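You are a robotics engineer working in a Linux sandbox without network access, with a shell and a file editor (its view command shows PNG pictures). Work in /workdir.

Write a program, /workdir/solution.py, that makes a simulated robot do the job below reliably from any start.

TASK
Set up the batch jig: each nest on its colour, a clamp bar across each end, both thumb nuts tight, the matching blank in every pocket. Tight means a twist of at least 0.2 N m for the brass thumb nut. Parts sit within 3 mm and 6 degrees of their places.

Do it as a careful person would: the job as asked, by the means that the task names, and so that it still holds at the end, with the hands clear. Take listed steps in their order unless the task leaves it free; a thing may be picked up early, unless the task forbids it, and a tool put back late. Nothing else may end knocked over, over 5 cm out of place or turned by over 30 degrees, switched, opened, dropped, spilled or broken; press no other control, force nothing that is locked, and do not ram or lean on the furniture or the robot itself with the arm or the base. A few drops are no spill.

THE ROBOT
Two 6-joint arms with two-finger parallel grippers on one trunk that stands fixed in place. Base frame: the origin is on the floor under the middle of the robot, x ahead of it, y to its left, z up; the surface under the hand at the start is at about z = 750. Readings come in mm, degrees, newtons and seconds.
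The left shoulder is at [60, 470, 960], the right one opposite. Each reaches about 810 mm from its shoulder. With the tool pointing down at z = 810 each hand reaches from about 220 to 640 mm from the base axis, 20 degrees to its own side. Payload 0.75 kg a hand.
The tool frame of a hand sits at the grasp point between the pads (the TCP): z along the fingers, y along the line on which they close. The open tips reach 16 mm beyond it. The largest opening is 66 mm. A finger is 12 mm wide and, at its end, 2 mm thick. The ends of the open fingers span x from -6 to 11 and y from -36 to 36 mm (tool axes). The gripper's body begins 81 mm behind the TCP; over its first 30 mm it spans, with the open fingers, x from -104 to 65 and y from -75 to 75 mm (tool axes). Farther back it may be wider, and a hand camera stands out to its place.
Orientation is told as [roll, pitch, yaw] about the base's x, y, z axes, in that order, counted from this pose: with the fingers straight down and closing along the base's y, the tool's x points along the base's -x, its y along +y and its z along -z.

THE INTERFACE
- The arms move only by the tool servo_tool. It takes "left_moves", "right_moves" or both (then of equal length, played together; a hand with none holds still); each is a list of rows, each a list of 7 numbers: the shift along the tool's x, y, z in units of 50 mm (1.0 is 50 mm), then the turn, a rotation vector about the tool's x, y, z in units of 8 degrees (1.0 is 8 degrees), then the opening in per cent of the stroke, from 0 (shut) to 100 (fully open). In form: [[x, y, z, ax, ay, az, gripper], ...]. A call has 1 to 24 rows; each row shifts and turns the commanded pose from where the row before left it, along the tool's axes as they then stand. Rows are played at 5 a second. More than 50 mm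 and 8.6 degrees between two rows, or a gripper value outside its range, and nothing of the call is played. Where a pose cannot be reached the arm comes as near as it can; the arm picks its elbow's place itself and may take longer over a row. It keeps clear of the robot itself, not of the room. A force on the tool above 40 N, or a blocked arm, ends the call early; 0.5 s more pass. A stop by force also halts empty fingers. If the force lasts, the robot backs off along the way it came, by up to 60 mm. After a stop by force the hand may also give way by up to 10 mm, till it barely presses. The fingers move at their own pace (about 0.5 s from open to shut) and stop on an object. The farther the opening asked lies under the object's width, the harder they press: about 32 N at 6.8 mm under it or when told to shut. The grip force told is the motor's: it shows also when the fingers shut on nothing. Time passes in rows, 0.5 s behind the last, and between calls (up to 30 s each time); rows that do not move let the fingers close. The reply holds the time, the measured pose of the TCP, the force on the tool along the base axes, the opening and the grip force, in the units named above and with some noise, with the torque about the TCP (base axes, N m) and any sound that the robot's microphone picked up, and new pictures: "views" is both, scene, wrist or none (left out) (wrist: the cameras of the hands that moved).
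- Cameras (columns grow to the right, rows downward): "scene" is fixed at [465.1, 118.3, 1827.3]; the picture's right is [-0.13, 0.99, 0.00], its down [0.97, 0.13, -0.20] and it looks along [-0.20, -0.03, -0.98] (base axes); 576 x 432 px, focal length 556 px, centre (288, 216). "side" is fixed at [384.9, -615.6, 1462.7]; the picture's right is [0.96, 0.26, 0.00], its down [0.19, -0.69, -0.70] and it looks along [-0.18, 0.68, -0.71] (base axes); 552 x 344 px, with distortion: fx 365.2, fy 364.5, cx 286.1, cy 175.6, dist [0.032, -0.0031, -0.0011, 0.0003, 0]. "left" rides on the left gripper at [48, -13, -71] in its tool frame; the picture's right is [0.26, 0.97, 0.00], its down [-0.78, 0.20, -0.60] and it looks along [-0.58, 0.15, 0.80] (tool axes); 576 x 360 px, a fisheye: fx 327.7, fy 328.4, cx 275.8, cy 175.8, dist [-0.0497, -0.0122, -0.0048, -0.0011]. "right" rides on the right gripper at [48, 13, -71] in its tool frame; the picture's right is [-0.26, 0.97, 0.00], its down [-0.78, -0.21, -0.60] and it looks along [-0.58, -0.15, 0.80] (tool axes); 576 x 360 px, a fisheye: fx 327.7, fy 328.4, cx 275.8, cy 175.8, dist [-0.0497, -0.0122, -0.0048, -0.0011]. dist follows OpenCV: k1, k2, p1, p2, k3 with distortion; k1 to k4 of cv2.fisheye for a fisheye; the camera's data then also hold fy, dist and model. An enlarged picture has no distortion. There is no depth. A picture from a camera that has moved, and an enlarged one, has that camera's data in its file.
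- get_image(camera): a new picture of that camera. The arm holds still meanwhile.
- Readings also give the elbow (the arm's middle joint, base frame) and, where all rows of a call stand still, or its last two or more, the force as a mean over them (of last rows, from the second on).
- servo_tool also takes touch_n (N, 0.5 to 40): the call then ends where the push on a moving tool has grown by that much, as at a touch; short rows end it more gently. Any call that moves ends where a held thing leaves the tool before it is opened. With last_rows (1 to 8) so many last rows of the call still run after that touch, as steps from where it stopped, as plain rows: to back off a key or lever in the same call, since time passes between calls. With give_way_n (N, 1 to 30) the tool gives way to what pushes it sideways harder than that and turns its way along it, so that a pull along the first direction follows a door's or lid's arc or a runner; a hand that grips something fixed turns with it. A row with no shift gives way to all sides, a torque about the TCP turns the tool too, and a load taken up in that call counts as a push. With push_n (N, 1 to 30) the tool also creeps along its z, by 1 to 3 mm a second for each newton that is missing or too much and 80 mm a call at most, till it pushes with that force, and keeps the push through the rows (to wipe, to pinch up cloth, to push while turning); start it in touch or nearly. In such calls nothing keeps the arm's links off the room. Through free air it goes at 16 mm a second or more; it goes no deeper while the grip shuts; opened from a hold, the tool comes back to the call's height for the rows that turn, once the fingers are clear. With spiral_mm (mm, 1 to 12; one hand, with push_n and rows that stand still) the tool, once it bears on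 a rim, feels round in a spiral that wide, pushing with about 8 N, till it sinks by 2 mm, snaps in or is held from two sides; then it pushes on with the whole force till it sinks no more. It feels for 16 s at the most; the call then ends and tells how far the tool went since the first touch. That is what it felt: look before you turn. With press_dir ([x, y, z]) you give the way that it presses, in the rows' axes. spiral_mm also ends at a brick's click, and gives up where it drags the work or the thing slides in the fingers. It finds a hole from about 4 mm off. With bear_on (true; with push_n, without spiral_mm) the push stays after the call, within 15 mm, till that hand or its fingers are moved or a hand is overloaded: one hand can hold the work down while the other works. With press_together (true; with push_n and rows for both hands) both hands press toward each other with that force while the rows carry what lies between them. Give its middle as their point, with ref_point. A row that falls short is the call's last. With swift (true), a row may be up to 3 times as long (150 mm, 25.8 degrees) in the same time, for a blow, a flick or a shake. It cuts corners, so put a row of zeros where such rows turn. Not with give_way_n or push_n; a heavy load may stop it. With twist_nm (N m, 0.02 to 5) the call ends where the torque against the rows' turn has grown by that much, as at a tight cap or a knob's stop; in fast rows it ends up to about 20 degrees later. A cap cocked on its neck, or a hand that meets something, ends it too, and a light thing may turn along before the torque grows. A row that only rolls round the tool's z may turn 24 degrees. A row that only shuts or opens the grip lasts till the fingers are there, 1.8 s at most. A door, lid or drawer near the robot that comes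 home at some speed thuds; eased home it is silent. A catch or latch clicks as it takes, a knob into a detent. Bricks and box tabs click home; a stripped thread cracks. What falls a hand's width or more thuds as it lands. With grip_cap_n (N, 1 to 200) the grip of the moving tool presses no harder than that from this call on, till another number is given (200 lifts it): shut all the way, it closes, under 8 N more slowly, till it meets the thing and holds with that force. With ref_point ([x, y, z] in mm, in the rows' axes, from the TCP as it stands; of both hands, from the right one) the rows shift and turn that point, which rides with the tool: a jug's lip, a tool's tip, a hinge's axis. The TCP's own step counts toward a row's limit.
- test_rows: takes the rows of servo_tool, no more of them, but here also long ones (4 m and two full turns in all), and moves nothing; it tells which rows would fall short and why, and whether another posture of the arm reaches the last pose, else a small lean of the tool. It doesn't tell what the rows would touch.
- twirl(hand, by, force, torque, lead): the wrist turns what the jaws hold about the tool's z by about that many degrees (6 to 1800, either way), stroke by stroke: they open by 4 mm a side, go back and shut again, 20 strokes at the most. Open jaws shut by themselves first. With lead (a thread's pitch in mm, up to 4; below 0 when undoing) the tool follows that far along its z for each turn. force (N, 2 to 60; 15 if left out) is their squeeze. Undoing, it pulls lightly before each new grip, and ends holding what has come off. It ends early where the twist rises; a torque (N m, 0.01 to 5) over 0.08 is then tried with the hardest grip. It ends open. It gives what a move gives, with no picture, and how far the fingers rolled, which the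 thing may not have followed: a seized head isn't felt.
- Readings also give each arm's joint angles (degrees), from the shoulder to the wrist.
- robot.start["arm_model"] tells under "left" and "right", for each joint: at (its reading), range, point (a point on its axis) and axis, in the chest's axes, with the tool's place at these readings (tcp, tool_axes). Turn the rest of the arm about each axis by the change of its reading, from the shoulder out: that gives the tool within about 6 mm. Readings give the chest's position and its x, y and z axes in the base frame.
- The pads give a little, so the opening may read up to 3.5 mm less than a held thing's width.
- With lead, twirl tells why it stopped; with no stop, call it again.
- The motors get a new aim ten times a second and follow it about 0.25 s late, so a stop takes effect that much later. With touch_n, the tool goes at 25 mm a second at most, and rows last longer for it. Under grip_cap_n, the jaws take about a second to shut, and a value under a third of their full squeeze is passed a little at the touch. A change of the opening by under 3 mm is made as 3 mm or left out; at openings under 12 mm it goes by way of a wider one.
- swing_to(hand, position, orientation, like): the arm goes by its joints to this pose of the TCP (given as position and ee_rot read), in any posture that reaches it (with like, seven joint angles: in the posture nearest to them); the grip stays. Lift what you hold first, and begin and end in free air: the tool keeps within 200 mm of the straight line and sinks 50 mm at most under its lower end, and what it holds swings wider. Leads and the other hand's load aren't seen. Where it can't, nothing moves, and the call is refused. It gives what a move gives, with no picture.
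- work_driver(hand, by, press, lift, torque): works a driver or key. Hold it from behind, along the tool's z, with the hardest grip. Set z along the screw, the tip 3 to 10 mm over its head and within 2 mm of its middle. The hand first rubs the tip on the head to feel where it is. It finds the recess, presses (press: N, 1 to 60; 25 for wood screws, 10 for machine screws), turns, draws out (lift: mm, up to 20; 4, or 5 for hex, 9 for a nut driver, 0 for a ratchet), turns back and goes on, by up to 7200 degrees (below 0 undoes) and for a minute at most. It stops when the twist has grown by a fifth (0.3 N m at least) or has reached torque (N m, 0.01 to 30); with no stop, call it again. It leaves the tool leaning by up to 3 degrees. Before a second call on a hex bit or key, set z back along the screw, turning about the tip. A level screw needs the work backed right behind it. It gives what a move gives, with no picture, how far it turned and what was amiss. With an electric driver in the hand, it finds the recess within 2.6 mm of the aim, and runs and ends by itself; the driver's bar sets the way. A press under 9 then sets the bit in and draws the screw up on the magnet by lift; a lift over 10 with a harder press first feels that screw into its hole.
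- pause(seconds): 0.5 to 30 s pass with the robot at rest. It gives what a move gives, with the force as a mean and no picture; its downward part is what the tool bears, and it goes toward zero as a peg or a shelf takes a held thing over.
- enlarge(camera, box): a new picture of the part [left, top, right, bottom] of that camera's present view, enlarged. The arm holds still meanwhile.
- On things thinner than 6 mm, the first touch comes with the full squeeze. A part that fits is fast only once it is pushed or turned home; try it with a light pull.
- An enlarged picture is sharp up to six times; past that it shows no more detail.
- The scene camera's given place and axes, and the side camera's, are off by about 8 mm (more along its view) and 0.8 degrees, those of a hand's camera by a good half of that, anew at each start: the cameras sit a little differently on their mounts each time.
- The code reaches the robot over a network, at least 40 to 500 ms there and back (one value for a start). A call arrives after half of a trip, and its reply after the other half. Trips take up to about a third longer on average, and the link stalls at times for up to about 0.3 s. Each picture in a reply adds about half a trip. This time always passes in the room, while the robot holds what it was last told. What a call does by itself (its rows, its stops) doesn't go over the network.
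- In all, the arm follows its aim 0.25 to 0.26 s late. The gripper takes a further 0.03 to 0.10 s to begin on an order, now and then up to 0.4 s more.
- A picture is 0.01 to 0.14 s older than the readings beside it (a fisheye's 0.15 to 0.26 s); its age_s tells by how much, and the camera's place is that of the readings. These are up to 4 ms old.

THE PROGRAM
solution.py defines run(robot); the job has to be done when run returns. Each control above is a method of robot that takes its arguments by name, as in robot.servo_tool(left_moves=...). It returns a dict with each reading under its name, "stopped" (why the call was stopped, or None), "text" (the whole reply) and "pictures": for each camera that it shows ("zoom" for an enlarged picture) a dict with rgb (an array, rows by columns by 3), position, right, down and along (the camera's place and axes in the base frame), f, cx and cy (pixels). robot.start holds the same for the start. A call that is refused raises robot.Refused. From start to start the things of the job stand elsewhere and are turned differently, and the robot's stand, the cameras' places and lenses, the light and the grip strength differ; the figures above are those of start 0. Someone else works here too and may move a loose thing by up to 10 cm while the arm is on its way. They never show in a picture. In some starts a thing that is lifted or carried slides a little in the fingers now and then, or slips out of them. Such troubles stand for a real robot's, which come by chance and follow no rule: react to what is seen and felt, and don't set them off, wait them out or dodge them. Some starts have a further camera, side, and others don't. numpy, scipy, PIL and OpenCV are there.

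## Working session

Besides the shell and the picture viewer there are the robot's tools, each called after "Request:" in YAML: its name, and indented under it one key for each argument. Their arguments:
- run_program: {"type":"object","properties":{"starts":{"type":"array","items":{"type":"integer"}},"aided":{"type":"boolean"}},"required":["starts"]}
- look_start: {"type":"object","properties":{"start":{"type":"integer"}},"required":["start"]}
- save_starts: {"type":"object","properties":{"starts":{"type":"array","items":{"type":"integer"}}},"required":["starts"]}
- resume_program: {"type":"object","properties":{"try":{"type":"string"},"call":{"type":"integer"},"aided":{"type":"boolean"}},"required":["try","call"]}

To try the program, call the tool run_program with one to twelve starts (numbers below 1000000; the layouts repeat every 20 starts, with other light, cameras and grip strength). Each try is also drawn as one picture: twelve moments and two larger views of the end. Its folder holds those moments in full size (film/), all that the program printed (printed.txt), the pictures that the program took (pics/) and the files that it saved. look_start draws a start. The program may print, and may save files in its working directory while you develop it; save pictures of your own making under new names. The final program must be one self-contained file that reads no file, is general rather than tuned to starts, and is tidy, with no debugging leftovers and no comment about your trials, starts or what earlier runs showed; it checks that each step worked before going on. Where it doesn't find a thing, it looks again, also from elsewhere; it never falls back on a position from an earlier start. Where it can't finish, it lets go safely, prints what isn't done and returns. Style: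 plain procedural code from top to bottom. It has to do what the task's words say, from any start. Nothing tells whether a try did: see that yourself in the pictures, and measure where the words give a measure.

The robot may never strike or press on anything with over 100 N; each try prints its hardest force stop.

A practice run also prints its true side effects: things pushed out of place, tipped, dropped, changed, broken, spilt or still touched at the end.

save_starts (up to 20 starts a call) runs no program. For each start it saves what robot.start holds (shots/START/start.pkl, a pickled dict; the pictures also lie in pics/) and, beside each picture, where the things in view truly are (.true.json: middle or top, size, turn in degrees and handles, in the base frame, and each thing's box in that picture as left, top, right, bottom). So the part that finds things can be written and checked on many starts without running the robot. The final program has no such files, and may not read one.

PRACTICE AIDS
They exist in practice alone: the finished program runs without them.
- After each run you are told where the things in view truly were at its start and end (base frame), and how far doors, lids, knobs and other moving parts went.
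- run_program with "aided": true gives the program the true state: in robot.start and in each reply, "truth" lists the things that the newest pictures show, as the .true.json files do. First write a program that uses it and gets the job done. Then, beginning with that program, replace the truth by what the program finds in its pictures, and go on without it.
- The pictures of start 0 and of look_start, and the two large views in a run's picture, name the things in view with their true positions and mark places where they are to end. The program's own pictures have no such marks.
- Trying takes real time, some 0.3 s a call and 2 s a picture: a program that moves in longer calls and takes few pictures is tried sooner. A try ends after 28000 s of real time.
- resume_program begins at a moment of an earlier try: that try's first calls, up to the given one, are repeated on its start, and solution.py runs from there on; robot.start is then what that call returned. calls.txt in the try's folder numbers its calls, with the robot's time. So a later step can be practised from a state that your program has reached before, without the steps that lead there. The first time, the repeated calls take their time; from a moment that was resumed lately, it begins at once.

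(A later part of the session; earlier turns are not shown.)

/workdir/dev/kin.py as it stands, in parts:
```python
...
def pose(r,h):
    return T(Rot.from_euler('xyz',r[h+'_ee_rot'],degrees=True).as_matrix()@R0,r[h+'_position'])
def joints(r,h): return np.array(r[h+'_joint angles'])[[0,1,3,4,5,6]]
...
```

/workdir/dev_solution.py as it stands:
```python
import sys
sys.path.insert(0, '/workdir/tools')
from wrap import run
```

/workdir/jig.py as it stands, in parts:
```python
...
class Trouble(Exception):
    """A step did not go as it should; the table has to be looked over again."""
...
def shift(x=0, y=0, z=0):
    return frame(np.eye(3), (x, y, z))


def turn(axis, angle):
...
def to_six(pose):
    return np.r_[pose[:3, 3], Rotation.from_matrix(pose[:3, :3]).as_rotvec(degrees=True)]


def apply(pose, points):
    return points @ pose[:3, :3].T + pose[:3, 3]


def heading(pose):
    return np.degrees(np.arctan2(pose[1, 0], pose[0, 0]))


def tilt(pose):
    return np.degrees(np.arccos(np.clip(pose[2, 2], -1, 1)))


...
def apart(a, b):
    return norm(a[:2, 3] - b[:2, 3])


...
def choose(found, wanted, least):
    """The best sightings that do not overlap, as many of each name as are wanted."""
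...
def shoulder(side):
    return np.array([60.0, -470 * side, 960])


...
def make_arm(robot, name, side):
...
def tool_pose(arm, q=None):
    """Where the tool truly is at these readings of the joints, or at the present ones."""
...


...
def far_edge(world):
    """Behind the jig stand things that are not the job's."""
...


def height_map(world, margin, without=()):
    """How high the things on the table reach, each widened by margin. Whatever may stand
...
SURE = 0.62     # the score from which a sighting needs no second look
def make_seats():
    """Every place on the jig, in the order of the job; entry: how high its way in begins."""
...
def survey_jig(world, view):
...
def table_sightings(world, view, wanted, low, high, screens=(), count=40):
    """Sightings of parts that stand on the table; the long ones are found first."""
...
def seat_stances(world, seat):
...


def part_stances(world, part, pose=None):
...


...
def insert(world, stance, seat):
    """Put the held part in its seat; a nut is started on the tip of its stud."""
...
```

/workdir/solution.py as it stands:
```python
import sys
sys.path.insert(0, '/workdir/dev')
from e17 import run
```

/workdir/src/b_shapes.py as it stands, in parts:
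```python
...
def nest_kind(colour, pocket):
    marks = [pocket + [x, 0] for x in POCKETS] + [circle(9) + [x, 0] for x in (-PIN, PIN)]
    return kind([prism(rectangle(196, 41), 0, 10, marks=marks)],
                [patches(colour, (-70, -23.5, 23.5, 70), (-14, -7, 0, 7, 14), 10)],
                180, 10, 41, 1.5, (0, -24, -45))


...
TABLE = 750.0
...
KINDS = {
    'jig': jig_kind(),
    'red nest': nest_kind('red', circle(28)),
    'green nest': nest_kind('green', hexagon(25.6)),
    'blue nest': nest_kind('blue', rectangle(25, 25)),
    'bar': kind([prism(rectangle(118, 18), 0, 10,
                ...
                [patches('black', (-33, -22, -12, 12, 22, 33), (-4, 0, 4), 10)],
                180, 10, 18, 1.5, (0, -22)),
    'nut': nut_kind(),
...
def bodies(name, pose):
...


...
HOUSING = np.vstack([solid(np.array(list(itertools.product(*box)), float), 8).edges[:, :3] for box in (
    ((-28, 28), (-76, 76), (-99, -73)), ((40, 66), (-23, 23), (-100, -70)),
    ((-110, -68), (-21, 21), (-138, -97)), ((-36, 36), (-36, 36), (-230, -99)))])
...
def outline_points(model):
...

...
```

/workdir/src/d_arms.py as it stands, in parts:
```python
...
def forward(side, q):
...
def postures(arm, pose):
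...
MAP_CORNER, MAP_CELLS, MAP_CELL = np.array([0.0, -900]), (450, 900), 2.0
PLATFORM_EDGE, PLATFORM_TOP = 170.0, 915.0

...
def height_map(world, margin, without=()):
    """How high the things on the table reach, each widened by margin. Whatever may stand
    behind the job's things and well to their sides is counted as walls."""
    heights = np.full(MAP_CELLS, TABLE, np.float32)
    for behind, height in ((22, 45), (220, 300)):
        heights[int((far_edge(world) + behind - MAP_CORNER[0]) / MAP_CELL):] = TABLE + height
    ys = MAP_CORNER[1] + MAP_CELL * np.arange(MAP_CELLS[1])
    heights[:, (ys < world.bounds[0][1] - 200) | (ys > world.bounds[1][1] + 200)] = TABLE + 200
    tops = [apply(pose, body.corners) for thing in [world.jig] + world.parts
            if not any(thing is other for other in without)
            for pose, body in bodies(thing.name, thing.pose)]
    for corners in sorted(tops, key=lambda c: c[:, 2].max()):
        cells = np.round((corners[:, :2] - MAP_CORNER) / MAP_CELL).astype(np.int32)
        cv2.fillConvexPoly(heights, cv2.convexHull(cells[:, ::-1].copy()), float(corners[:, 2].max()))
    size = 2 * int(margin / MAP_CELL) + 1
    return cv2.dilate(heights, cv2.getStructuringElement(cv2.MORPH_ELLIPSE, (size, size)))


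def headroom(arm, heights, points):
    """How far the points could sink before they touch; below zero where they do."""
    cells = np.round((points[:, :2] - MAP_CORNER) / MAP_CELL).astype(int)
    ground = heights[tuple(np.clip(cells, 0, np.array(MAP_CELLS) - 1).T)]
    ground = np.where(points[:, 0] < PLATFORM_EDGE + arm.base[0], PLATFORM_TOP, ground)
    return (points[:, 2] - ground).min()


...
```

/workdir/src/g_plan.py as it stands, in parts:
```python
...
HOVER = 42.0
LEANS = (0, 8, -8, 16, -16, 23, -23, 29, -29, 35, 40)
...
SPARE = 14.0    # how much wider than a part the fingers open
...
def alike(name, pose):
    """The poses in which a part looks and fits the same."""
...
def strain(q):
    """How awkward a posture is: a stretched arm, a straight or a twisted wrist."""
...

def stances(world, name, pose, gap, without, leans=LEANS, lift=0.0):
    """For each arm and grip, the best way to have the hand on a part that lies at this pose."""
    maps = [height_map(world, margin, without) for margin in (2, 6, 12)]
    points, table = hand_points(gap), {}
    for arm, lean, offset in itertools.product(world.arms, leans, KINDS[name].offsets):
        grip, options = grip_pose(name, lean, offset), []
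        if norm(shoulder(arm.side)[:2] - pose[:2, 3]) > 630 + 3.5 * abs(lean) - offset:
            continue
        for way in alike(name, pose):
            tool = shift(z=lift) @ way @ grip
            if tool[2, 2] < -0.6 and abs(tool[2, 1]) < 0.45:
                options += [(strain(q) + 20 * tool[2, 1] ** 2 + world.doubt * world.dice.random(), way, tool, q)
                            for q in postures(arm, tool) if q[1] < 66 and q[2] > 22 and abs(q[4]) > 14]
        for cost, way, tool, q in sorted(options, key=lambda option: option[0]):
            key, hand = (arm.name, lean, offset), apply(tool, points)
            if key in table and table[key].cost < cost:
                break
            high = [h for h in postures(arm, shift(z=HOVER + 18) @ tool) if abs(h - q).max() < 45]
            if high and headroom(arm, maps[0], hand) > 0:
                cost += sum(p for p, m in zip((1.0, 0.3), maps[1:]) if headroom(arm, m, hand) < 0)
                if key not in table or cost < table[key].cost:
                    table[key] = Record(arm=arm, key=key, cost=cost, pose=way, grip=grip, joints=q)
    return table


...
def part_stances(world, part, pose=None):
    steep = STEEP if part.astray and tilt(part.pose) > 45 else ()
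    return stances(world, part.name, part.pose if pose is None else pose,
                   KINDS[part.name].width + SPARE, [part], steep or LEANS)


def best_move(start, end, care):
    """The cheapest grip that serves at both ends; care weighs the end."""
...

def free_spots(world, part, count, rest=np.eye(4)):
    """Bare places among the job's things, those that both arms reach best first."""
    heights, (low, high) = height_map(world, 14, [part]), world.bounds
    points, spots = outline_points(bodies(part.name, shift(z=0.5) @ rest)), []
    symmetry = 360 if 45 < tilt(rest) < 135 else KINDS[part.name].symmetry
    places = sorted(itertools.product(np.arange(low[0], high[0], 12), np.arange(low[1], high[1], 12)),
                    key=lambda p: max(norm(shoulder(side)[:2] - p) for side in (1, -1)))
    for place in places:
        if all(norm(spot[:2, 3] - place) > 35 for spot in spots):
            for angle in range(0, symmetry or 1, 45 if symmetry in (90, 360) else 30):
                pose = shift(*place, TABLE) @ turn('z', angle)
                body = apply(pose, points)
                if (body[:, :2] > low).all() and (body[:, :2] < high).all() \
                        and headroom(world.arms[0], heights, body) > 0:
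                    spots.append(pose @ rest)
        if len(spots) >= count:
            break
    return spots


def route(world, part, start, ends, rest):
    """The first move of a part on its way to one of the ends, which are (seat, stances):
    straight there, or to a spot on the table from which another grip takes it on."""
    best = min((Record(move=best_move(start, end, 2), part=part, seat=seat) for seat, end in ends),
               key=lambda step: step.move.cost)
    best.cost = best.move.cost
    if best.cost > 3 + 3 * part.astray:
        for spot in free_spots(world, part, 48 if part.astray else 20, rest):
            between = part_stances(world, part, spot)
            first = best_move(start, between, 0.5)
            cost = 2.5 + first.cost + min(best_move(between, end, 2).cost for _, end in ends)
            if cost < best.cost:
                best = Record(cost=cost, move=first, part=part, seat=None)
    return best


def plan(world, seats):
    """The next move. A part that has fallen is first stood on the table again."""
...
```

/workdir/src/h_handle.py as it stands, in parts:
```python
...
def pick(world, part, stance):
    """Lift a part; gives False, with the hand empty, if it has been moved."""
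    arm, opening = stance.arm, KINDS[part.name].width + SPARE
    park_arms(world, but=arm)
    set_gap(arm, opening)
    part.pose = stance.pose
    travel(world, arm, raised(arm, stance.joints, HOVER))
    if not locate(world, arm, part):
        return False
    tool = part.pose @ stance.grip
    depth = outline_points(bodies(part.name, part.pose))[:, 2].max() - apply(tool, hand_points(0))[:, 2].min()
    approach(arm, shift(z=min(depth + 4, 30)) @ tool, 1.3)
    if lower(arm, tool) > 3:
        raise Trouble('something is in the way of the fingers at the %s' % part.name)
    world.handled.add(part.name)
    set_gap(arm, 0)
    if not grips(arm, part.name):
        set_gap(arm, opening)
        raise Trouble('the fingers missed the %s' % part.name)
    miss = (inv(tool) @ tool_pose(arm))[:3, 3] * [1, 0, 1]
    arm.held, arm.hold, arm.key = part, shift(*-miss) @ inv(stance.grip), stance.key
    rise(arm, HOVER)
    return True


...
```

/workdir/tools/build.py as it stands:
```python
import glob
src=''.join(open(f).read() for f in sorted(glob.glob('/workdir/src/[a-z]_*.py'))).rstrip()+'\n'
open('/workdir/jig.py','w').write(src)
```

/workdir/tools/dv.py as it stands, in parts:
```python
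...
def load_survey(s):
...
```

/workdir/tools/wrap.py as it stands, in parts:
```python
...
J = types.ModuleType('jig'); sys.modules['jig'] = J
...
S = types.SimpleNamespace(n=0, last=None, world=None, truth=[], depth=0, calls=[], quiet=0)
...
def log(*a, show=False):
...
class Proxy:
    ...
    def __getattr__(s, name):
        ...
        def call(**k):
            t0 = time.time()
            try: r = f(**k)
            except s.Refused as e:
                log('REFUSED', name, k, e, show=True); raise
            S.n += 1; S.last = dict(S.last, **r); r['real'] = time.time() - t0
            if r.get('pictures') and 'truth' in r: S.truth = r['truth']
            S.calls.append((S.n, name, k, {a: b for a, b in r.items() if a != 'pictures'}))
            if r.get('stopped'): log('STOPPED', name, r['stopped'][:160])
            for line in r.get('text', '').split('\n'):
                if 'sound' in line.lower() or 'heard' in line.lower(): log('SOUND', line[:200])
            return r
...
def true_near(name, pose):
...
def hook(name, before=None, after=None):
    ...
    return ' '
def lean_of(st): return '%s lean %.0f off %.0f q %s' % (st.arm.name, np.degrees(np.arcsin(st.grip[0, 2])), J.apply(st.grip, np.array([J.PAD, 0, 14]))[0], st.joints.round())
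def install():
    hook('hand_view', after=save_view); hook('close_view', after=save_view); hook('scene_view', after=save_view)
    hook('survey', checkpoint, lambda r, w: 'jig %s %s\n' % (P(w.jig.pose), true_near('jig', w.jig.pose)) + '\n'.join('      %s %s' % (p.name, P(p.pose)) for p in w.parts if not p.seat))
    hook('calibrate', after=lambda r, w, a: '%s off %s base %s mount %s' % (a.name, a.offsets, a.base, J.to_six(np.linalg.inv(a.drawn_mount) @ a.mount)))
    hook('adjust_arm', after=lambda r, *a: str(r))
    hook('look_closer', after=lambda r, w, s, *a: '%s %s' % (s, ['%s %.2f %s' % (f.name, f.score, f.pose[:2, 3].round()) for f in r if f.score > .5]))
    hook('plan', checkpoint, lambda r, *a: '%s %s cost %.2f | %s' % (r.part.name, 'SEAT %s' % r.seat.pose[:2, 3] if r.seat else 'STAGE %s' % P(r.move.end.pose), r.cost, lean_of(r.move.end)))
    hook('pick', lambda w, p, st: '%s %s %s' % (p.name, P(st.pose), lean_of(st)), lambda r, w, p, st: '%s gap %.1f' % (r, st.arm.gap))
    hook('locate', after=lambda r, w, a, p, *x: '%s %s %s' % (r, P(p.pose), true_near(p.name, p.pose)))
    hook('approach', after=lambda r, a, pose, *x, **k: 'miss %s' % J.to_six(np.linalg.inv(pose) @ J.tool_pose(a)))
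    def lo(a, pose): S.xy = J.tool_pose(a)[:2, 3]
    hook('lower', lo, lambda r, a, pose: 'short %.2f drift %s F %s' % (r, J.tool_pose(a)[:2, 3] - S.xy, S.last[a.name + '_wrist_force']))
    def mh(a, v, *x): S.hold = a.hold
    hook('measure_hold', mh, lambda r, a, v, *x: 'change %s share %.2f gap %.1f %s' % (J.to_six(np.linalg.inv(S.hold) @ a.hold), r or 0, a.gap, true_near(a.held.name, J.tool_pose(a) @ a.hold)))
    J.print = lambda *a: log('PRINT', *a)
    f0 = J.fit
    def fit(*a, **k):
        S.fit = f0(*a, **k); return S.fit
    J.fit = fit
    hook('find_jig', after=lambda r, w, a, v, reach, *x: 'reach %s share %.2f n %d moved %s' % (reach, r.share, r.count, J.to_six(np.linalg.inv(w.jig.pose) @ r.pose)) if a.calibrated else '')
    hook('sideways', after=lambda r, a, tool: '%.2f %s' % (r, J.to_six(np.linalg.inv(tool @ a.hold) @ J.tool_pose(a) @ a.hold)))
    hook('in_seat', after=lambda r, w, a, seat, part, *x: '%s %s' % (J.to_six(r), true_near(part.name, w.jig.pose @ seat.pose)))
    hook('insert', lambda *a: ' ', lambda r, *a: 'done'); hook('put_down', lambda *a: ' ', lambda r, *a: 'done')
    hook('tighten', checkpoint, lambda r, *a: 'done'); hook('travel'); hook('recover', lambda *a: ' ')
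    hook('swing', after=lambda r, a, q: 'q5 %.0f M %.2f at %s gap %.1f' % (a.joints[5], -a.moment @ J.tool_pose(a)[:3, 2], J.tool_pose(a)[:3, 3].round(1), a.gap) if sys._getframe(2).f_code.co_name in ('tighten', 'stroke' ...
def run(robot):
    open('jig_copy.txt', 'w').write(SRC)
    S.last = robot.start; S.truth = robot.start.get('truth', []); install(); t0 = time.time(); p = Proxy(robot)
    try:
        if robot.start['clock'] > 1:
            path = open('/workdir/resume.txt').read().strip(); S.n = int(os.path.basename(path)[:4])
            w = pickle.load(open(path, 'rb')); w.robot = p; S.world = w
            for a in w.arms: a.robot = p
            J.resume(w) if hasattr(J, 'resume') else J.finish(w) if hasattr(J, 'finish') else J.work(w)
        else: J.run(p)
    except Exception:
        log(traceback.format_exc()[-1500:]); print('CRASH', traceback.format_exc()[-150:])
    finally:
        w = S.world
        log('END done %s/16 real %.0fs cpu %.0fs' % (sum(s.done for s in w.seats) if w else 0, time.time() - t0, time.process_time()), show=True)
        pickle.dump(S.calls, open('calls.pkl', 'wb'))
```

```bash
cd /workdir; cat runs/028_start14/printed.txt
```

```text
32 (767.5, 90, 0, 0) limit 219 edge by model 143 robot's body
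32 (767.5, 90, 10, 0) limit 219 edge by model 143 robot's body
32 (767.5, 90, 20, 0) limit 246 edge by model 170 robot's body
32 (767.5, 90, 35, 0) limit 249 edge by model 173 robot's body
32 (767.5, 90, 0, 10) limit 207 edge by model 171 robot's body
32 (767.5, 90, 0, -10) limit 261 edge by model 172 robot's body
32 (767.5, 0, 0, 0) limit 202 edge by model 136 robot's body
32 (767.5, 180, 0, 0) limit 201 edge by model 173 robot's body
32 (767.5, 0, 15, 0) limit 255 edge by model 168 robot's body
32 (767.5, 0, 35, 0) limit 274 edge by model 163 robot's body
32 (767.5, 180, -15, 0) limit 214 edge by model 82 robot's body
32 (767.5, 180, -35, 0) limit 334 edge by model 165 robot's body
32 (767.5, 45, 0, 0) limit 224 edge by model 153 robot's body
32 (767.5, 104, 0, 0) limit 222 edge by model 143 robot's body
32 (767.5, 135, 0, 0) limit 224 edge by model 153 robot's body
32 (750, 90, 0, 0) limit 250 edge by model 174 robot's body
32 (755, 90, 0, 0) limit 249 edge by model 173 robot's body
32 (760, 90, 0, 0) limit 219 edge by model 143 robot's body
32 (785, 90, 0, 0) limit 216 edge by model 171 robot's body
32 (800, 90, 0, 0) limit 213 edge by model 174 robot's body
32 (820, 90, 0, 0) limit 202 edge by model 169 robot's body
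32 (840, 90, 0, 0) limit 194 edge by model 169 robot's body
32 (850, 90, 0, 0) every row is in reach
0 (767.5, 90, 0, 0) limit 200 edge by model 124 robot's body
0 (767.5, 90, 10, 0) limit 200 edge by model 124 robot's body
0 (767.5, 90, 20, 0) limit 247 edge by model 171 robot's body
0 (767.5, 90, 35, 0) limit 249 edge by model 173 robot's body
0 (767.5, 90, 0, 10) limit 191 edge by model 170 robot's body
0 (767.5, 90, 0, -10) limit 261 edge by model 172 robot's body
0 (767.5, 0, 0, 0) limit 201 edge by model 135 robot's body
0 (767.5, 180, 0, 0) limit 200 edge by model 172 robot's body
0 (767.5, 0, 15, 0) limit 255 edge by model 168 robot's body
0 (767.5, 0, 35, 0) limit 274 edge by model 163 robot's body
0 (767.5, 180, -15, 0) limit 270 edge by model 138 robot's body
0 (767.5, 180, -35, 0) limit 334 edge by model 165 robot's body
0 (767.5, 45, 0, 0) limit 213 edge by model 142 robot's body
0 (767.5, 104, 0, 0) limit 205 edge by model 126 robot's body
0 (767.5, 135, 0, 0) limit 213 edge by model 142 robot's body
0 (750, 90, 0, 0) limit 250 edge by model 174 robot's body
0 (755, 90, 0, 0) limit 249 edge by model 173 robot's body
0 (760, 90, 0, 0) limit 200 edge by model 124 robot's body
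0 (785, 90, 0, 0) limit 198 edge by model 169 robot's body
0 (800, 90, 0, 0) limit 195 edge by model 172 robot's body
0 (820, 90, 0, 0) limit 187 edge by model 170 robot's body
0 (840, 90, 0, 0) every row is in reach
0 (850, 90, 0, 0) every row is in reach
```

```bash
cd /workdir; python - <<'E'
import re
def sub(f,a,b,n=1):
    s=open(f).read(); assert s.count(a)>=1,(f,a); 
    if n==1: assert s.count(a)==1,(f,a,s.count(a))
    open(f,'w').write(s.replace(a,b))
sub('src/b_shapes.py',"(0, -24, -45))","(0, -24, -45, -70))")
sub('src/b_shapes.py',"((-28, 28), (-76, 76), (-99, -73)), ((40, 66), (-23, 23), (-100, -70))","((-28, 28), (-76, 76), (-99, -79)), ((40, 66), (-23, 23), (-100, -72))")
sub('src/d_arms.py',"PLATFORM_EDGE, PLATFORM_TOP = 170.0, 915.0","STAND_EDGE, STAND_TOP = 173.0, 839.0      # the plate that carries the arms")
sub('src/d_arms.py',"""    tops = [apply(pose""","""    heights[:int((STAND_EDGE + max(arm.base[0] for arm in world.arms) - MAP_CORNER[0]) / MAP_CELL)] = STAND_TOP
    tops = [apply(pose""")
sub('src/d_arms.py',"""def headroom(arm, heights, points):""","def headroom(heights, points):")
sub('src/d_arms.py',"""    ground = heights[tuple(np.clip(cells, 0, np.array(MAP_CELLS) - 1).T)]
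    ground = np.where(points[:, 0] < PLATFORM_EDGE + arm.base[0], PLATFORM_TOP, ground)
    return (points[:, 2] - ground).min()
""","""    return (points[:, 2] - heights[tuple(np.clip(cells, 0, np.array(MAP_CELLS) - 1).T)]).min()


def off_stand(arm, q, points):
    \"\"\"Whether the robot, which goes by its readings, takes the hand to be clear of its stand.\"\"\"
    x, _, z = apply(forward(arm.side, q), points).T
    return ((x > STAND_EDGE) | (z > STAND_TOP)).all()
""")
import glob
for f in glob.glob('src/*.py'):
    s=open(f).read(); s=s.replace('headroom(arm, ','headroom(').replace('headroom(world.arms[0], ','headroom('); open(f,'w').write(s)
sub('src/g_plan.py','''def stances(world, name, pose, gap, without, leans=LEANS, lift=0.0):
    """For each arm and grip, the best way to have the hand on a part that lies at this pose."""''',
'''def stances(world, name, pose, gap, without, leans=LEANS, lift=0.0, cants=(0,)):
    """For each arm and grip, the best way to have the hand on a part that lies at this pose.
    A hand that is canted sideways tips the part into line as it shuts."""''')
sub('src/g_plan.py','''        for way in alike(name, pose):
            tool = shift(z=lift) @ way @ grip
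            if tool[2, 2] < -0.6 and abs(tool[2, 1]) < 0.45:
                options += [(strain(q) + 20 * tool[2, 1] ** 2 + world.doubt * world.dice.random(), way, tool, q)
                            for q in postures(arm, tool) if q[1] < 66 and q[2] > 22 and abs(q[4]) > 14]
        for cost, way, tool, q in sorted(options, key=lambda option: option[0]):
            key, hand = (arm.name, lean, offset), apply(tool, points)
            if key in table and table[key].cost < cost:
                break
            high = [h for h in postures(arm, shift(z=HOVER + 18) @ tool) if abs(h - q).max() < 45]
            if high and headroom(maps[0], hand) > 0:
                cost += sum(p for p, m in zip((1.0, 0.3), maps[1:]) if headroom(m, hand) < 0)
                if key not in table or cost < table[key].cost:
                    table[key] = Record(arm=arm, key=key, cost=cost, pose=way, grip=grip, joints=q)
    return table
''','''        for way, cant in itertools.product(alike(name, pose), cants):
            take = shift(z=abs(cant) / 5) @ turn('x', cant) @ grip
            tool = shift(z=lift) @ way @ take
            if tool[2, 2] < -0.6 and abs(tool[2, 1]) < 0.45:
                options += [(strain(q) + 30 * tool[2, 1] ** 2 + world.doubt * world.dice.random(), way, take, tool, q)
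                            for q in postures(arm, tool) if q[1] < 66 and q[2] > 22 and abs(q[4]) > 14]
        for cost, way, take, tool, q in sorted(options, key=lambda option: option[0]):
            key, hand = (arm.name, lean, offset), apply(tool, points)
            if key in table and table[key].cost < cost:
                break
            high = [h for h in postures(arm, shift(z=HOVER + 18) @ tool) if abs(h - q).max() < 45]
            if high and headroom(maps[0], hand) > 0 and off_stand(arm, q, points):
                cost += sum(p for p, m in zip((1.0, 0.3), maps[1:]) if headroom(m, hand) < 0)
                if key not in table or cost < table[key].cost:
                    table[key] = Record(arm=arm, key=key, cost=cost, pose=way, grip=grip, take=take, joints=q)
    return table
''')
sub('src/g_plan.py','''    return stances(world, part.name, part.pose if pose is None else pose,
                   KINDS[part.name].width + SPARE, [part], steep or LEANS)
''','''    cramped = pose is None and not part.seat and part.pose[0, 3] < STAND_EDGE + 90
    return stances(world, part.name, part.pose if pose is None else pose, KINDS[part.name].width + SPARE,
                   [part], steep or LEANS, cants=(0, 10, -10) if cramped else (0,))
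''')
sub('src/h_handle.py',"    tool = part.pose @ stance.grip\n    depth","    tool = part.pose @ stance.take\n    depth")
E
cd tools; cat > an19.py <<'E'
from dv import *
W=pickle.load(open('/workdir/view/worlds.pkl','rb')); tot=0;N=0
for s in range(100,120) if len(sys.argv)<2 else map(int,sys.argv[1:]):
    world=W[s]; world.handled=set()
    t0=time.time(); out=[]
    try:
      for n in range(40):
        left=[s_ for s_ in world.seats if not s_.part]
        if not left: break
        b=plan(world,[s_ for s_ in left if s_.stage==left[0].stage]); m=b.move
        lean=m.start.key[1]; out.append('%s%s%s%d/%d%s:%.1f'%(b.part.name[:1] if 'nest' not in b.part.name else b.part.name[0].upper(),'>' if b.seat else '~',m.start.arm.name[0].upper(),lean,-m.start.key[2],'c' if abs(m.start.take-m.start.grip).max()>.01 else '',m.cost))
        b.part.pose=m.end.pose; tot+=m.cost; N+=1
        if b.seat: b.seat.part=b.part; b.part.seat=b.seat
    except Trouble as e: out.append('TROUBLE %s'%e)
    print(s,'%.0fs'%(time.time()-t0),len(out),' '.join(o for o in out if '~' in o or 'TRO' in o or 'c:' in o or float(o.split(':')[1])>1.5),flush=True)
print(tot,N)
E
time python an19.py
```

```text
100 12s 23 b~R0/0:0.0 b~R0/0:0.0 n~R8/0:0.0 c~R0/0:0.0 s~R0/0:0.0 s~R-8/0:0.0 c~R0/0:0.0
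101 8s 20 b~R0/0:0.0 b~R0/0:0.0 s>R23/0:1.7 h>L-29/0:2.9 h~R0/0:0.0 s~R0/0:0.0
102 9s 23 b~R0/0:0.0 b~R0/0:0.0 n~R0/0:0.0 s>L23/0:1.8 s~R0/0:0.0 h~R16/0:0.3 c~R0/0:0.0 h~R0/0:0.0
103 8s 21 b~R8/22:0.2 b~R8/22:0.2 n~R-8/0:0.0 c~R0/0:0.0 h~R-8/0:0.0
104 8s 20 b~R-8/0:0.0 n~R-8/0:0.0 h>R-16/0:1.8 c~R-8/0:0.1 h~R0/0:0.0
105 2s 5 G>L-29/70:12.8 B>L-29/0:2.0 TROUBLE no bar can be found and brought to its place
106 8s 22 b>R-23/22:2.4 b~R0/0:0.0 n~R0/0:0.0 s>R23/0:1.7 s>R29/0:2.4 c>L35/0:3.6 c~R0/0:0.0 h~R0/0:0.0 h~R0/0:0.0 h~R0/0:0.0
107 6s 19 b~R0/0:0.0 n>R35/0:2.6 c>R-23/0:1.7 s>R23/0:2.2 c~R-8/0:0.0 h~R-8/0:0.0
108 11s 24 b~R0/0:0.3 b>L-29/22:4.0 b~R-8/22:0.2 b~L35/22:1.6 b>L16/22:1.7 n~R0/0:0.0 h>L-29/0:2.8 s~R16/0:0.1 c~R0/0:0.0 c~R0/0:0.0 h~R0/0:0.0
109 11s 24 b~R-8/22:0.2 b~L40/22:2.2 b~R0/0:0.0 b~L40/22:2.2 n>R29/0:1.7 n~R8/0:0.2 s>R29/0:2.7 h~R0/0:0.0 s~R0/0:0.0 h~R0/0:0.0
110 8s 19 b~R-16/22:0.4 n~R0/0:0.0 s>R29/0:1.7 c>R-23/0:1.7 h~R-8/0:0.0
111 8s 22 G>L-29/0:1.9 b~R-23/22:1.9 n~R0/0:0.0 s>R29/0:1.7 c>R-23/0:1.7 h>R23/0:2.4 c~R0/0:0.0 h~R0/0:0.0 h~R0/0:0.0 h>L16/0:1.6 c~R0/0:0.0
112 9s 18 b~R8/22:0.7 b>L23/22:2.2 n~R16/0:3.0 h>L23/0:1.7 s>R35/0:2.8
113 8s 21 b~R-8/22:0.4 b>L23/22:3.2 n~R-8/0:0.0 c>R-23/0:1.7 c~R0/0:0.0 h~R0/0:0.0 c~R-16/0:0.5
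114 9s 20 b~R0/0c:0.9 n~R-8/0:0.0 c>L-8/0c:2.0 h~R0/0:0.0 c~R0/0:0.0
115 8s 22 b~R-29/22:1.2 b~R-29/22:1.6 n~R-16/0:0.1 s>L35/0:2.9 c~R0/0:0.0 h~R0/0:0.0 h~R0/0:0.0
116 6s 19 b~R8/0:0.0 b~R40/22:2.6 b>L23/22:2.2 n>R29/0:2.1 h>L23/0:2.0 c~R0/0:0.0
117 5s 17 h~R-8/0:0.0
118 12s 23 b~R0/0:0.0 b~R0/0:0.0 n~R0/0:0.0 s>R23/0:1.6 c~R-8/0:0.0 h~R-8/0:0.0 h~R0/0:0.0 s~R0/0:0.0
119 6s 17 G>L40/24:6.6 b~R40/22:3.0 n>R35/0:2.5 h>R16/0:3.1 h>R35/0:6.1
234.58907636055235 398
real	2m43.322s
user	2m34.938s
sys	0m4.398s
```

```bash
cd /workdir/tools; cat > /tmp/t.py <<'E'
import sys; sys.path.insert(0,'/workdir/tools')
from dv import *
W=pickle.load(open('/workdir/view/worlds.pkl','rb')); world=W[105]
for n in range(4):
    left=[s_ for s_ in world.seats if not s_.part]
    b=plan(world,[s_ for s_ in left if s_.stage==left[0].stage]); m=b.move
    print(b.part.name,m.start.key,b.seat and b.seat.pose[:2,3], b.part.pose[:2,3], m.cost)
    b.part.pose=m.end.pose
    if b.seat: b.seat.part=b.part; b.part.seat=b.seat
for s in world.seats:
    if not s.part and s.name in('bar','nut'): print(s.name,(world.jig.pose@s.pose)[:2,3],{k:(round(v.cost,1),v.joints.round()[1:5].tolist()) for k,v in seat_stances(world,s).items()})
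for p in world.parts:
    if p.name=='bar' and not p.seat: print(p.pose[:2,3],list(part_stances(world,p)))
E
python /tmp/t.py
```

```text
red nest ('left', -16, 0) [  0. -45.] [528. 290.] 0.5340852084055372
green nest ('left', -29, -70) [ 0. 45.] [511. 209.] 12.82875514899168
blue nest ('left', -29, 0) [0. 0.] [502. 377.] 1.9716324750184302
bar ('right', -16, -22) [84.  0.] [ 465. -388.] 1.3130753795894603
bar [540. 124.] {('left', 0, 0): (np.float64(0.8), [63.0, 38.0, -0.0, 80.0]), ('left', 0, -22): (np.float64(0.0), [58.0, 46.0, 0.0, 75.0]), ('left', 8, 0): (np.float64(0.3), [56.0, 50.0, -5.0, 67.0]), ('left', 8, -22): (np.float64(0.0), [52.0, 59.0, -6.0, 63.0]), ('left', -8, 0): (np.float64(0.3), [55.0, 53.0, -5.0, 66.0]), ('left', -8, -22): (np.float64(0.0), [51.0, 61.0, -6.0, 62.0]), ('left', 16, 0): (np.float64(0.3), [51.0, 62.0, -12.0, 55.0]), ('left', 16, -22): (np.float64(0.0), [48.0, 69.0, -13.0, 52.0]), ('left', -16, 0): (np.float64(0.3), [50.0, 64.0, -13.0, 54.0]), ('left', -16, -22): (np.float64(0.0), [47.0, 71.0, -13.0, 51.0]), ('left', 23, 0): (np.float64(0.3), [48.0, 70.0, -21.0, 46.0]), ('left', 23, -22): (np.float64(0.0), [45.0, 76.0, -22.0, 44.0]), ('left', -23, 0): (np.float64(0.3), [47.0, 71.0, -21.0, 46.0]), ('left', -23, -22): (np.float64(0.3), [44.0, 77.0, -23.0, 43.0]), ('left', 29, 0): (np.float64(0.4), [46.0, 75.0, -30.0, 40.0]), ('left', 29, -22): (np.float64(0.1), [43.0, 81.0, -33.0, 39.0]), ('left', -29, 0): (np.float64(0.4), [46.0, 77.0, -31.0, 40.0]), ('left', -29, -22): (np.float64(0.4), [43.0, 82.0, -33.0, 38.0]), ('left', 35, 0): (np.float64(0.5), [45.0, 80.0, -43.0, 36.0]), ('left', 35, -22): (np.float64(0.5), [43.0, 85.0, -46.0, 35.0]), ('left', 40, 0): (np.float64(0.7), [45.0, 84.0, -55.0, 34.0]), ('left', 40, -22): (np.float64(0.7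), [42.0, 88.0, -58.0, 34.0])}
nut [540. 124.] {('left', 0, 0): (np.float64(0.5), [62.0, 33.0, -0.0, 84.0]), ('left', 8, 0): (np.float64(0.0), [52.0, 54.0, -1.0, 66.0]), ('left', -8, 0): (np.float64(0.0), [54.0, 51.0, -5.0, 69.0]), ('left', 16, 0): (np.float64(0.0), [46.0, 67.0, -2.0, 51.0]), ('left', -16, 0): (np.float64(0.0), [47.0, 65.0, 9.0, 54.0]), ('left', 23, 0): (np.float64(0.0), [42.0, 76.0, 7.0, 39.0]), ('left', -23, 0): (np.float64(0.0), [43.0, 74.0, -14.0, 42.0]), ('left', 29, 0): (np.float64(0.1), [43.0, 76.0, -29.0, 43.0]), ('left', -29, 0): (np.float64(0.1), [43.0, 76.0, -29.0, 43.0]), ('left', 35, 0): (np.float64(0.1), [55.0, 56.0, 38.0, 68.0]), ('left', 40, 0): (np.float64(0.2), [55.0, 57.0, 43.0, 69.0])}
nut [540. -44.] {('left', 35, 0): (np.float64(0.0), [60.0, 44.0, -2.0, 41.0]), ('left', 40, 0): (np.float64(0.1), [59.0, 49.0, -23.0, 36.0]), ('right', 16, 0): (np.float64(0.0), [59.0, 41.0, 1.0, 64.0]), ('right', -16, 0): (np.float64(0.3), [62.0, 36.0, -8.0, 69.0]), ('right', 23, 0): (np.float64(0.0), [52.0, 56.0, 2.0, 49.0]), ('right', -23, 0): (np.float64(0.0), [55.0, 51.0, -14.0, 55.0]), ('right', 29, 0): (np.float64(0.0), [49.0, 64.0, -11.0, 39.0]), ('right', -29, 0): (np.float64(0.0), [50.0, 63.0, 16.0, 41.0]), ('right', 35, 0): (np.float64(0.1), [51.0, 63.0, 33.0, 43.0]), ('right', 40, 0): (np.float64(0.2), [56.0, 56.0, 43.0, 54.0])}
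[ 526. -332.] [('right', 0, 0), ('right', 0, -22), ('right', 8, 0), ('right', 8, -22), ('right', -8, 0), ('right', -8, -22), ('right', 16, 0), ('right', 16, -22), ('right', -16, 0), ('right', -16, -22), ('right', 23, 0), ('right', 23, -22), ('right', -23, 0), ('right', -23, -22), ('right', 29, 0), ('right', 29, -22), ('right', -29, 0), ('right', -29, -22), ('right', 35, 0), ('right', 35, -22), ('right', 40, 0), ('right', 40, -22)]
```

```bash
cd /workdir; cat > tools/ed.py <<'E'
def sub(f,a,b,n=1):
    f='/workdir/src/'+f if '/' not in f else f
    s=open(f).read(); assert s.count(a)>=1,(f,a)
    if n==1: assert s.count(a)==1,(f,a,s.count(a))
    open(f,'w').write(s.replace(a,b))
def between(f,a,b,new):
    """replace from the line starting with a up to (not including) b"""
    f='/workdir/src/'+f if '/' not in f else f
    s=open(f).read(); i=s.index(a); j=s.index(b,i+1) if b else len(s)
    open(f,'w').write(s[:i]+new+s[j:])
E
python - <<'E'
import sys; sys.path.insert(0,'/workdir/tools')
from ed import *
sub('b_shapes.py',"180, 10, 18, 1.5, (0, -22))","180, 10, 18, 1.5, (0, -22, -40))")
between('g_plan.py','def free_spots','def route','''def stretch(name, pose):
    """How far the wrist that is worse off has to reach for a part; a hand leans along a long one."""
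    leans = (-120, 120) if KINDS[name].symmetry == 180 else (0,)
    return max(min(norm((shoulder(side) - apply(pose, np.array([lean, 0, 0])))[:2]) for lean in leans)
               for side in (1, -1))


def free_spots(world, part, count, rest=np.eye(4)):
    """Bare places among the job's things, those that both arms reach best first."""
    heights, (low, high) = height_map(world, 12, [part]), world.bounds
    points, spots = outline_points(bodies(part.name, shift(z=0.5) @ rest)), []
    symmetry = 360 if 45 < tilt(rest) < 135 else KINDS[part.name].symmetry
    angles = range(0, symmetry or 1, 45 if symmetry in (90, 360) else 15 if symmetry == 180 else 30)
    places = [(shift(x, y, TABLE) @ turn('z', angle), angle) for angle in angles
              for x in np.arange(low[0], high[0], 12) for y in np.arange(low[1], high[1], 12)]
    for pose, angle in sorted(places, key=lambda place: stretch(part.name, place[0])):
        body = apply(pose, points)
        if (body[:, :2] > low).all() and (body[:, :2] < high).all() and headroom(heights, body) > 0 \\
                and all(a != angle or apart(other, pose) > 35 for other, a in spots):
            spots.append((pose, angle))
            if len(spots) == count:
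                break
    return [pose @ rest for pose, _ in spots]


''')
sub('g_plan.py',"free_spots(world, part, 48 if part.astray else 20, rest)","free_spots(world, part, 48 if part.astray or KINDS[part.name].height < 20 else 20, rest)")
E
cd tools; time python an19.py 105 108 109 116 119 112 114
```

```text
105 13s 20 G>L-29/70:12.8 B>L-29/0:2.0 b~R0/0:0.1 b~L-29/40:2.9 n~R35/0:0.9 h>L23/0:1.9 s>R29/0:2.3 h>R40/0:6.5 c>R40/0:8.1 h~R0/0:0.0 h>L29/0:4.4
108 14s 23 b~R16/22:0.8 b~R16/22:0.6 n~R0/0:0.0 h>L-29/0:2.8 s~R16/0:0.1 c~R0/0:0.0 c~R0/0:0.0 h~R0/0:0.0
109 14s 22 b~R40/40:3.1 b~R40/40:4.3 n>R29/0:1.7 n~R8/0:0.0 s>R29/0:2.7 h~R0/0:0.0 s~R0/0:0.0 h~R0/0:0.0
116 11s 19 b~R0/0:0.0 b~R16/40:2.1 n>R29/0:2.1 h>L23/0:2.0 c~R0/0:0.0
119 9s 17 G>L40/24:6.6 b~R40/22:3.0 n>R35/0:2.5 h>R16/0:3.1 h>R35/0:6.1
112 11s 18 b~R0/0:0.2 n~R16/0:3.0 h>L23/0:1.7 s>R35/0:2.8
114 11s 20 b~R0/0c:0.9 n~R-8/0:0.0 c>L-8/0c:2.0 h~R0/0:0.0 c~R0/0:0.0
136.32418249770228 139
real	1m23.614s
user	1m20.429s
sys	0m1.760s
```

```bash
cd /workdir; python - <<'E'
import sys; sys.path.insert(0,'/workdir/tools')
from ed import *
between('g_plan.py','    ends = [(seat, seat_stances(world, seat)) for seat in seats]',None,'''    ends = sorted(((seat, seat_stances(world, seat)) for seat in seats),
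                  key=lambda end: -best_move(end[1], end[1], 2).cost)
    for seat, end in ends:
        options = [(part, part_stances(world, part)) for part in world.parts
                   if part.name == seat.name and not part.seat and not part.astray and end]
        for part, start in sorted(options, key=lambda option: best_move(option[1], end, 2).cost):
            step = route(world, part, start, [(seat, end)], np.eye(4))
            if step.cost < np.inf:
                return step
    raise Trouble('no %s can be found and brought to its place' % seats[0].name)


''')
E
cd tools; (python an19.py $(seq 100 109) > /tmp/o1 & python an19.py $(seq 110 119) > /tmp/o2; wait); cat /tmp/o1 /tmp/o2
```

```text
100 15s 22 b~R8/0:0.0 b~R8/0:0.0 n>R29/0:2.1 c~R0/0:0.0 s~R0/0:0.0 c~R0/0:0.0 s~R-8/0:0.0
101 13s 20 b~R0/0:0.0 b~R0/0:0.0 h>L-29/0:2.3 h~R0/0:0.0 s>R23/0:1.7 s~R0/0:0.0
102 14s 23 b~R0/0:0.0 b~R0/0:0.0 n~R0/0:0.0 h~R16/0:0.3 s>L23/0:2.3 h~R0/0:0.0 c~R0/0:0.0 s~R0/0:0.0
103 13s 21 b~R-16/0:0.1 b~R-16/0:0.1 n~R-8/0:0.0 h~R-8/0:0.0 c~R0/0:0.0
104 9s 18 b~R0/0:0.0 n~R-8/0:0.0 h>R-29/0:2.1 c>R-23/0:1.7 h>R-16/0:1.8
105 16s 22 G>L-29/70:12.8 B>L-29/0:2.0 b~R0/0:0.1 b~L-29/40:2.9 n~R35/0:0.9 c>R40/0:8.1 h>L40/0:5.7 h~R0/0:0.0 h>L23/0:1.7 h~R0/0:0.0 h>L29/0:4.4 s~R-8/0:0.1 s>R29/0:2.3
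106 12s 23 b~R0/0:0.0 b>R-23/22:2.5 n~R0/0:0.0 h~R0/0:0.0 c~R29/0:0.6 s>R23/0:1.7 h~R0/0:0.0 c~R0/0:0.0 h~R0/0:0.0 s>R29/0:2.4
107 8s 19 b~R0/0:0.0 n>R35/0:2.6 c>R-23/0:1.7 h~R-8/0:0.0 c~R-8/0:0.0 s>R23/0:2.2
108 13s 23 b~R16/22:0.8 b~R16/22:0.6 n~R0/0:0.0 h>L-29/0:2.8 c~R0/0:0.0 h~R0/0:0.0 c~R0/0:0.0 s~R16/0:0.1
109 13s 23 b~R40/40:3.1 b~R40/40:4.3 n>R29/0:1.7 n~R8/0:0.0 s~R0/0:0.0 h~R0/0:0.0 h~R0/0:0.0 s~R0/0:0.0
146.23767342567942 214
110 8s 18 b~R0/0:0.1 n~R0/0:0.0 c>R-23/0:1.7 h>R-16/0:1.8
111 10s 22 G>L-29/0:1.9 b~R16/40:1.4 n~R0/0:0.0 h>R23/0:2.4 c>R-23/0:1.7 h~R0/0:0.0 h~R0/0:0.0 h>L16/0:1.6 c~R0/0:0.0 c~R0/0:0.0
112 9s 17 b~R0/0:0.1 n>R16/0:3.4 s>R35/0:2.7 h>L23/0:1.6
113 9s 21 b~R-16/0:0.4 n~R-8/0:0.0 c>R-23/0:1.7 c~R0/0:0.0 h>L23/0:2.1 h~R0/0:0.0 c~R-16/0:0.5
114 11s 20 b~R0/0c:0.9 n~R-8/0:0.0 c>L-8/0c:1.4 h~R0/0:0.0 c~R0/0:0.0
115 14s 22 b~R-16/22:0.4 b~R-16/22:0.4 n~R-16/0:0.1 h~R0/0:0.0 s>L23/0:1.7 h~R0/0:0.0 c~R0/0:0.0 s>L35/0:3.2
116 9s 19 b~R0/0:0.0 b~R16/40:2.1 n>R29/0:2.1 h>L23/0:2.0 c~R0/0:0.0
117 5s 17 h~R-8/0:0.0
118 13s 22 b~R0/0:0.0 b~R0/0:0.0 h~R-8/0:0.0 h~R0/0:0.0 s>R23/0:1.6 c~R-8/0:0.0 s~R0/0:0.0
119 9s 17 G>L40/24:6.6 b~R23/40:3.2 n>R35/0:2.4 h>R35/0:4.0 h>R16/0:3.1 h>R23/0:4.0 c>R-16/0:1.7
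130.19750539807592 195
```

```bash
cd /workdir; python - <<'E'
import sys; sys.path.insert(0,'/workdir/tools')
from ed import *
W='/workdir/tools/wrap.py'
sub(W,"log('REFUSED', name, k, e, show=True); raise","log('REFUSED', name, {a: np.round(b, 1).tolist() if isinstance(b, list) else b for a, b in k.items()}, str(e)[:200]); raise")
between(W,"def lean_of(st)","def install","def lean_of(st): return '%s%s q %s' % (st.key, ' cant' if abs(st.take - st.grip).max() > .01 else '', st.joints.round())\n")
between(W,"    hook('in_seat'","def run(robot)","""    hook('seat_sighting', after=lambda r, v, seat, pose, *x: '%s score %.2f share %.2f lie %s %s %s' % (seat.name, r.score, r.share, J.to_six(r.lie), 'IN' if r.seat else 'OUT', true_near(seat.name, pose)))
    hook('insert', lambda *a: ' ', lambda r, *a: 'done'); hook('put_down', lambda *a: ' ', lambda r, *a: 'done')
    hook('tighten', checkpoint, lambda r, *a: 'done'); hook('travel'); hook('inspect', checkpoint); hook('set_aside', lambda *a: ' ')
    hook('free_rolls', after=lambda r, w, st, n: '%s %s' % (r, lean_of(st)))
    def st(a): return 'q5 %.0f M %.2f at %s gap %.1f F %s' % (a.joints[5], -a.moment @ J.tool_pose(a)[:3, 2], J.tool_pose(a)[:3, 3].round(1), a.gap, S.last[a.name + '_wrist_force'])
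    hook('take_nut', after=lambda r, a, goal, roll: st(a) + ' off %s' % (J.tool_pose(a) - J.tool_pose(a, goal))[:3, 3])
    hook('play_rows', after=lambda r, a, rows, **k: st(a) + ' ' + str(k) + ' ' + S.last['text'][:0] if k else '')
    hook('feel_for_pocket', after=lambda r, a, tool: 'moved %s' % (r - tool)[:3, 3])
    hook('wrench', after=lambda r, a: '%.2f' % r)
    hook('swing', after=lambda r, a, q: st(a) if sys._getframe(2).f_code.co_name in ('wrench', 'insert') else '')
""")
sub(W,"'change %s share %.2f gap %.1f %s' % (J.to_six(np.linalg.inv(S.hold) @ a.hold), r or 0,","'change %s share %.2f gap %.1f %s' % (J.to_six(np.linalg.inv(S.hold) @ a.hold), r or S.fit.share,")
E
cat > tools/an37.py <<'E'
from dv import *
def fake(s):
    o,v,T=load_survey(s); robot=Record(start=o['start'])
    arms=[make_arm(robot,'left',-1),make_arm(robot,'right',1)]
    return Record(robot=robot,arms=arms,jig=None,parts=[],seats=make_seats(),bounds=None,handled=set(),moves=0,doubt=0,dice=np.random.default_rng(0)),v,T
if __name__=='__main__':
  W=pickle.load(open('/workdir/view/worlds.pkl','rb'))
  for s in range(100,120) if len(sys.argv)<2 else map(int,sys.argv[1:]):
    world,v,T=fake(s); t0=time.time()
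    survey_jig(world,v); wanted=[x.name for x in world.seats]
    found=table_sightings(world,v,wanted,np.array([170,-650]),np.array([far_edge(world)+25,650]))
    ch=choose(found,wanted,0.3); tj=W[s].jig.pose; D=tj@inv(world.jig.pose); out=[]
    for f in ch:
        e=min(apart(D@f.pose,p.pose) for p in W[s].parts if p.name==f.name)
        if e>14 or f.score<=SURE+.03: out.append('%s %.2f e%.0f'%(f.name,f.score,e))
    false=[(round(f.score,2),f.name) for f in found if min(apart(D@f.pose,p.pose) for p in W[s].parts if p.name==f.name)>18]
    print(s,'%.0fs'%(time.time()-t0),'jig dh %.1f'%heading(D),len(ch),out,'worst false',sorted(false)[-2:],flush=True)
E
cd tools; python -c "import dv"; (python an37.py $(seq 100 109) > /tmp/o1 & sleep 2; python an37.py $(seq 110 119) > /tmp/o2; wait); cat /tmp/o1 /tmp/o2
```

```text
100 8s jig dh 0.4 16 ['bar 0.64 e4'] worst false [(np.float64(0.65), 'red nest'), (np.float64(0.67), 'nut')]
101 8s jig dh 0.3 16 [] worst false [(np.float64(0.64), 'nut'), (np.float64(0.66), 'red nest')]
102 8s jig dh 0.2 16 [] worst false [(np.float64(0.66), 'nut'), (np.float64(0.66), 'red nest')]
103 8s jig dh -0.7 16 [] worst false [(np.float64(0.6), 'hexagon'), (np.float64(0.66), 'hexagon')]
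104 7s jig dh -0.4 16 [] worst false [(np.float64(0.57), 'nut'), (np.float64(0.59), 'seal')]
105 8s jig dh -0.2 16 ['cube 0.49 e124'] worst false [(np.float64(0.65), 'nut'), (np.float64(0.66), 'red nest')]
106 8s jig dh 0.8 16 [] worst false [(np.float64(0.61), 'nut'), (np.float64(0.63), 'hexagon')]
107 8s jig dh 0.4 16 ['hexagon 0.64 e2'] worst false [(np.float64(0.67), 'red nest'), (np.float64(0.73), 'seal')]
108 8s jig dh -0.4 16 ['hexagon 0.56 e0'] worst false [(np.float64(0.63), 'nut'), (np.float64(0.64), 'red nest')]
109 9s jig dh 0.4 16 [] worst false [(np.float64(0.55), 'seal'), (np.float64(0.57), 'red nest')]
110 8s jig dh -0.3 16 [] worst false [(np.float64(0.68), 'seal'), (np.float64(0.69), 'seal')]
111 8s jig dh -0.9 16 ['seal 0.46 e2'] worst false [(np.float64(0.59), 'nut'), (np.float64(0.62), 'red nest')]
112 7s jig dh 0.4 16 ['bar 0.63 e9'] worst false [(np.float64(0.58), 'red nest'), (np.float64(0.58), 'seal')]
113 8s jig dh 0.4 16 ['seal 0.54 e2'] worst false [(np.float64(0.61), 'cube'), (np.float64(0.61), 'cube')]
114 7s jig dh 0.6 16 [] worst false [(np.float64(0.53), 'seal'), (np.float64(0.57), 'red nest')]
115 8s jig dh 0.1 16 [] worst false [(np.float64(0.6), 'nut'), (np.float64(0.62), 'nut')]
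116 7s jig dh 0.6 16 [] worst false [(np.float64(0.52), 'red nest'), (np.float64(0.54), 'seal')]
117 7s jig dh -0.1 16 [] worst false [(np.float64(0.57), 'cube'), (np.float64(0.59), 'cube')]
118 8s jig dh 0.5 16 ['hexagon 0.65 e4'] worst false [(np.float64(0.6), 'red nest'), (np.float64(0.61), 'red nest')]
119 8s jig dh -0.4 16 [] worst false [(np.float64(0.53), 'seal'), (np.float64(0.59), 'red nest')]
```

```bash
cd /workdir; python tools/build.py; cp dev_solution.py solution.py; python -m pyflakes jig.py 2>/dev/null
```

```text
(no output)
```

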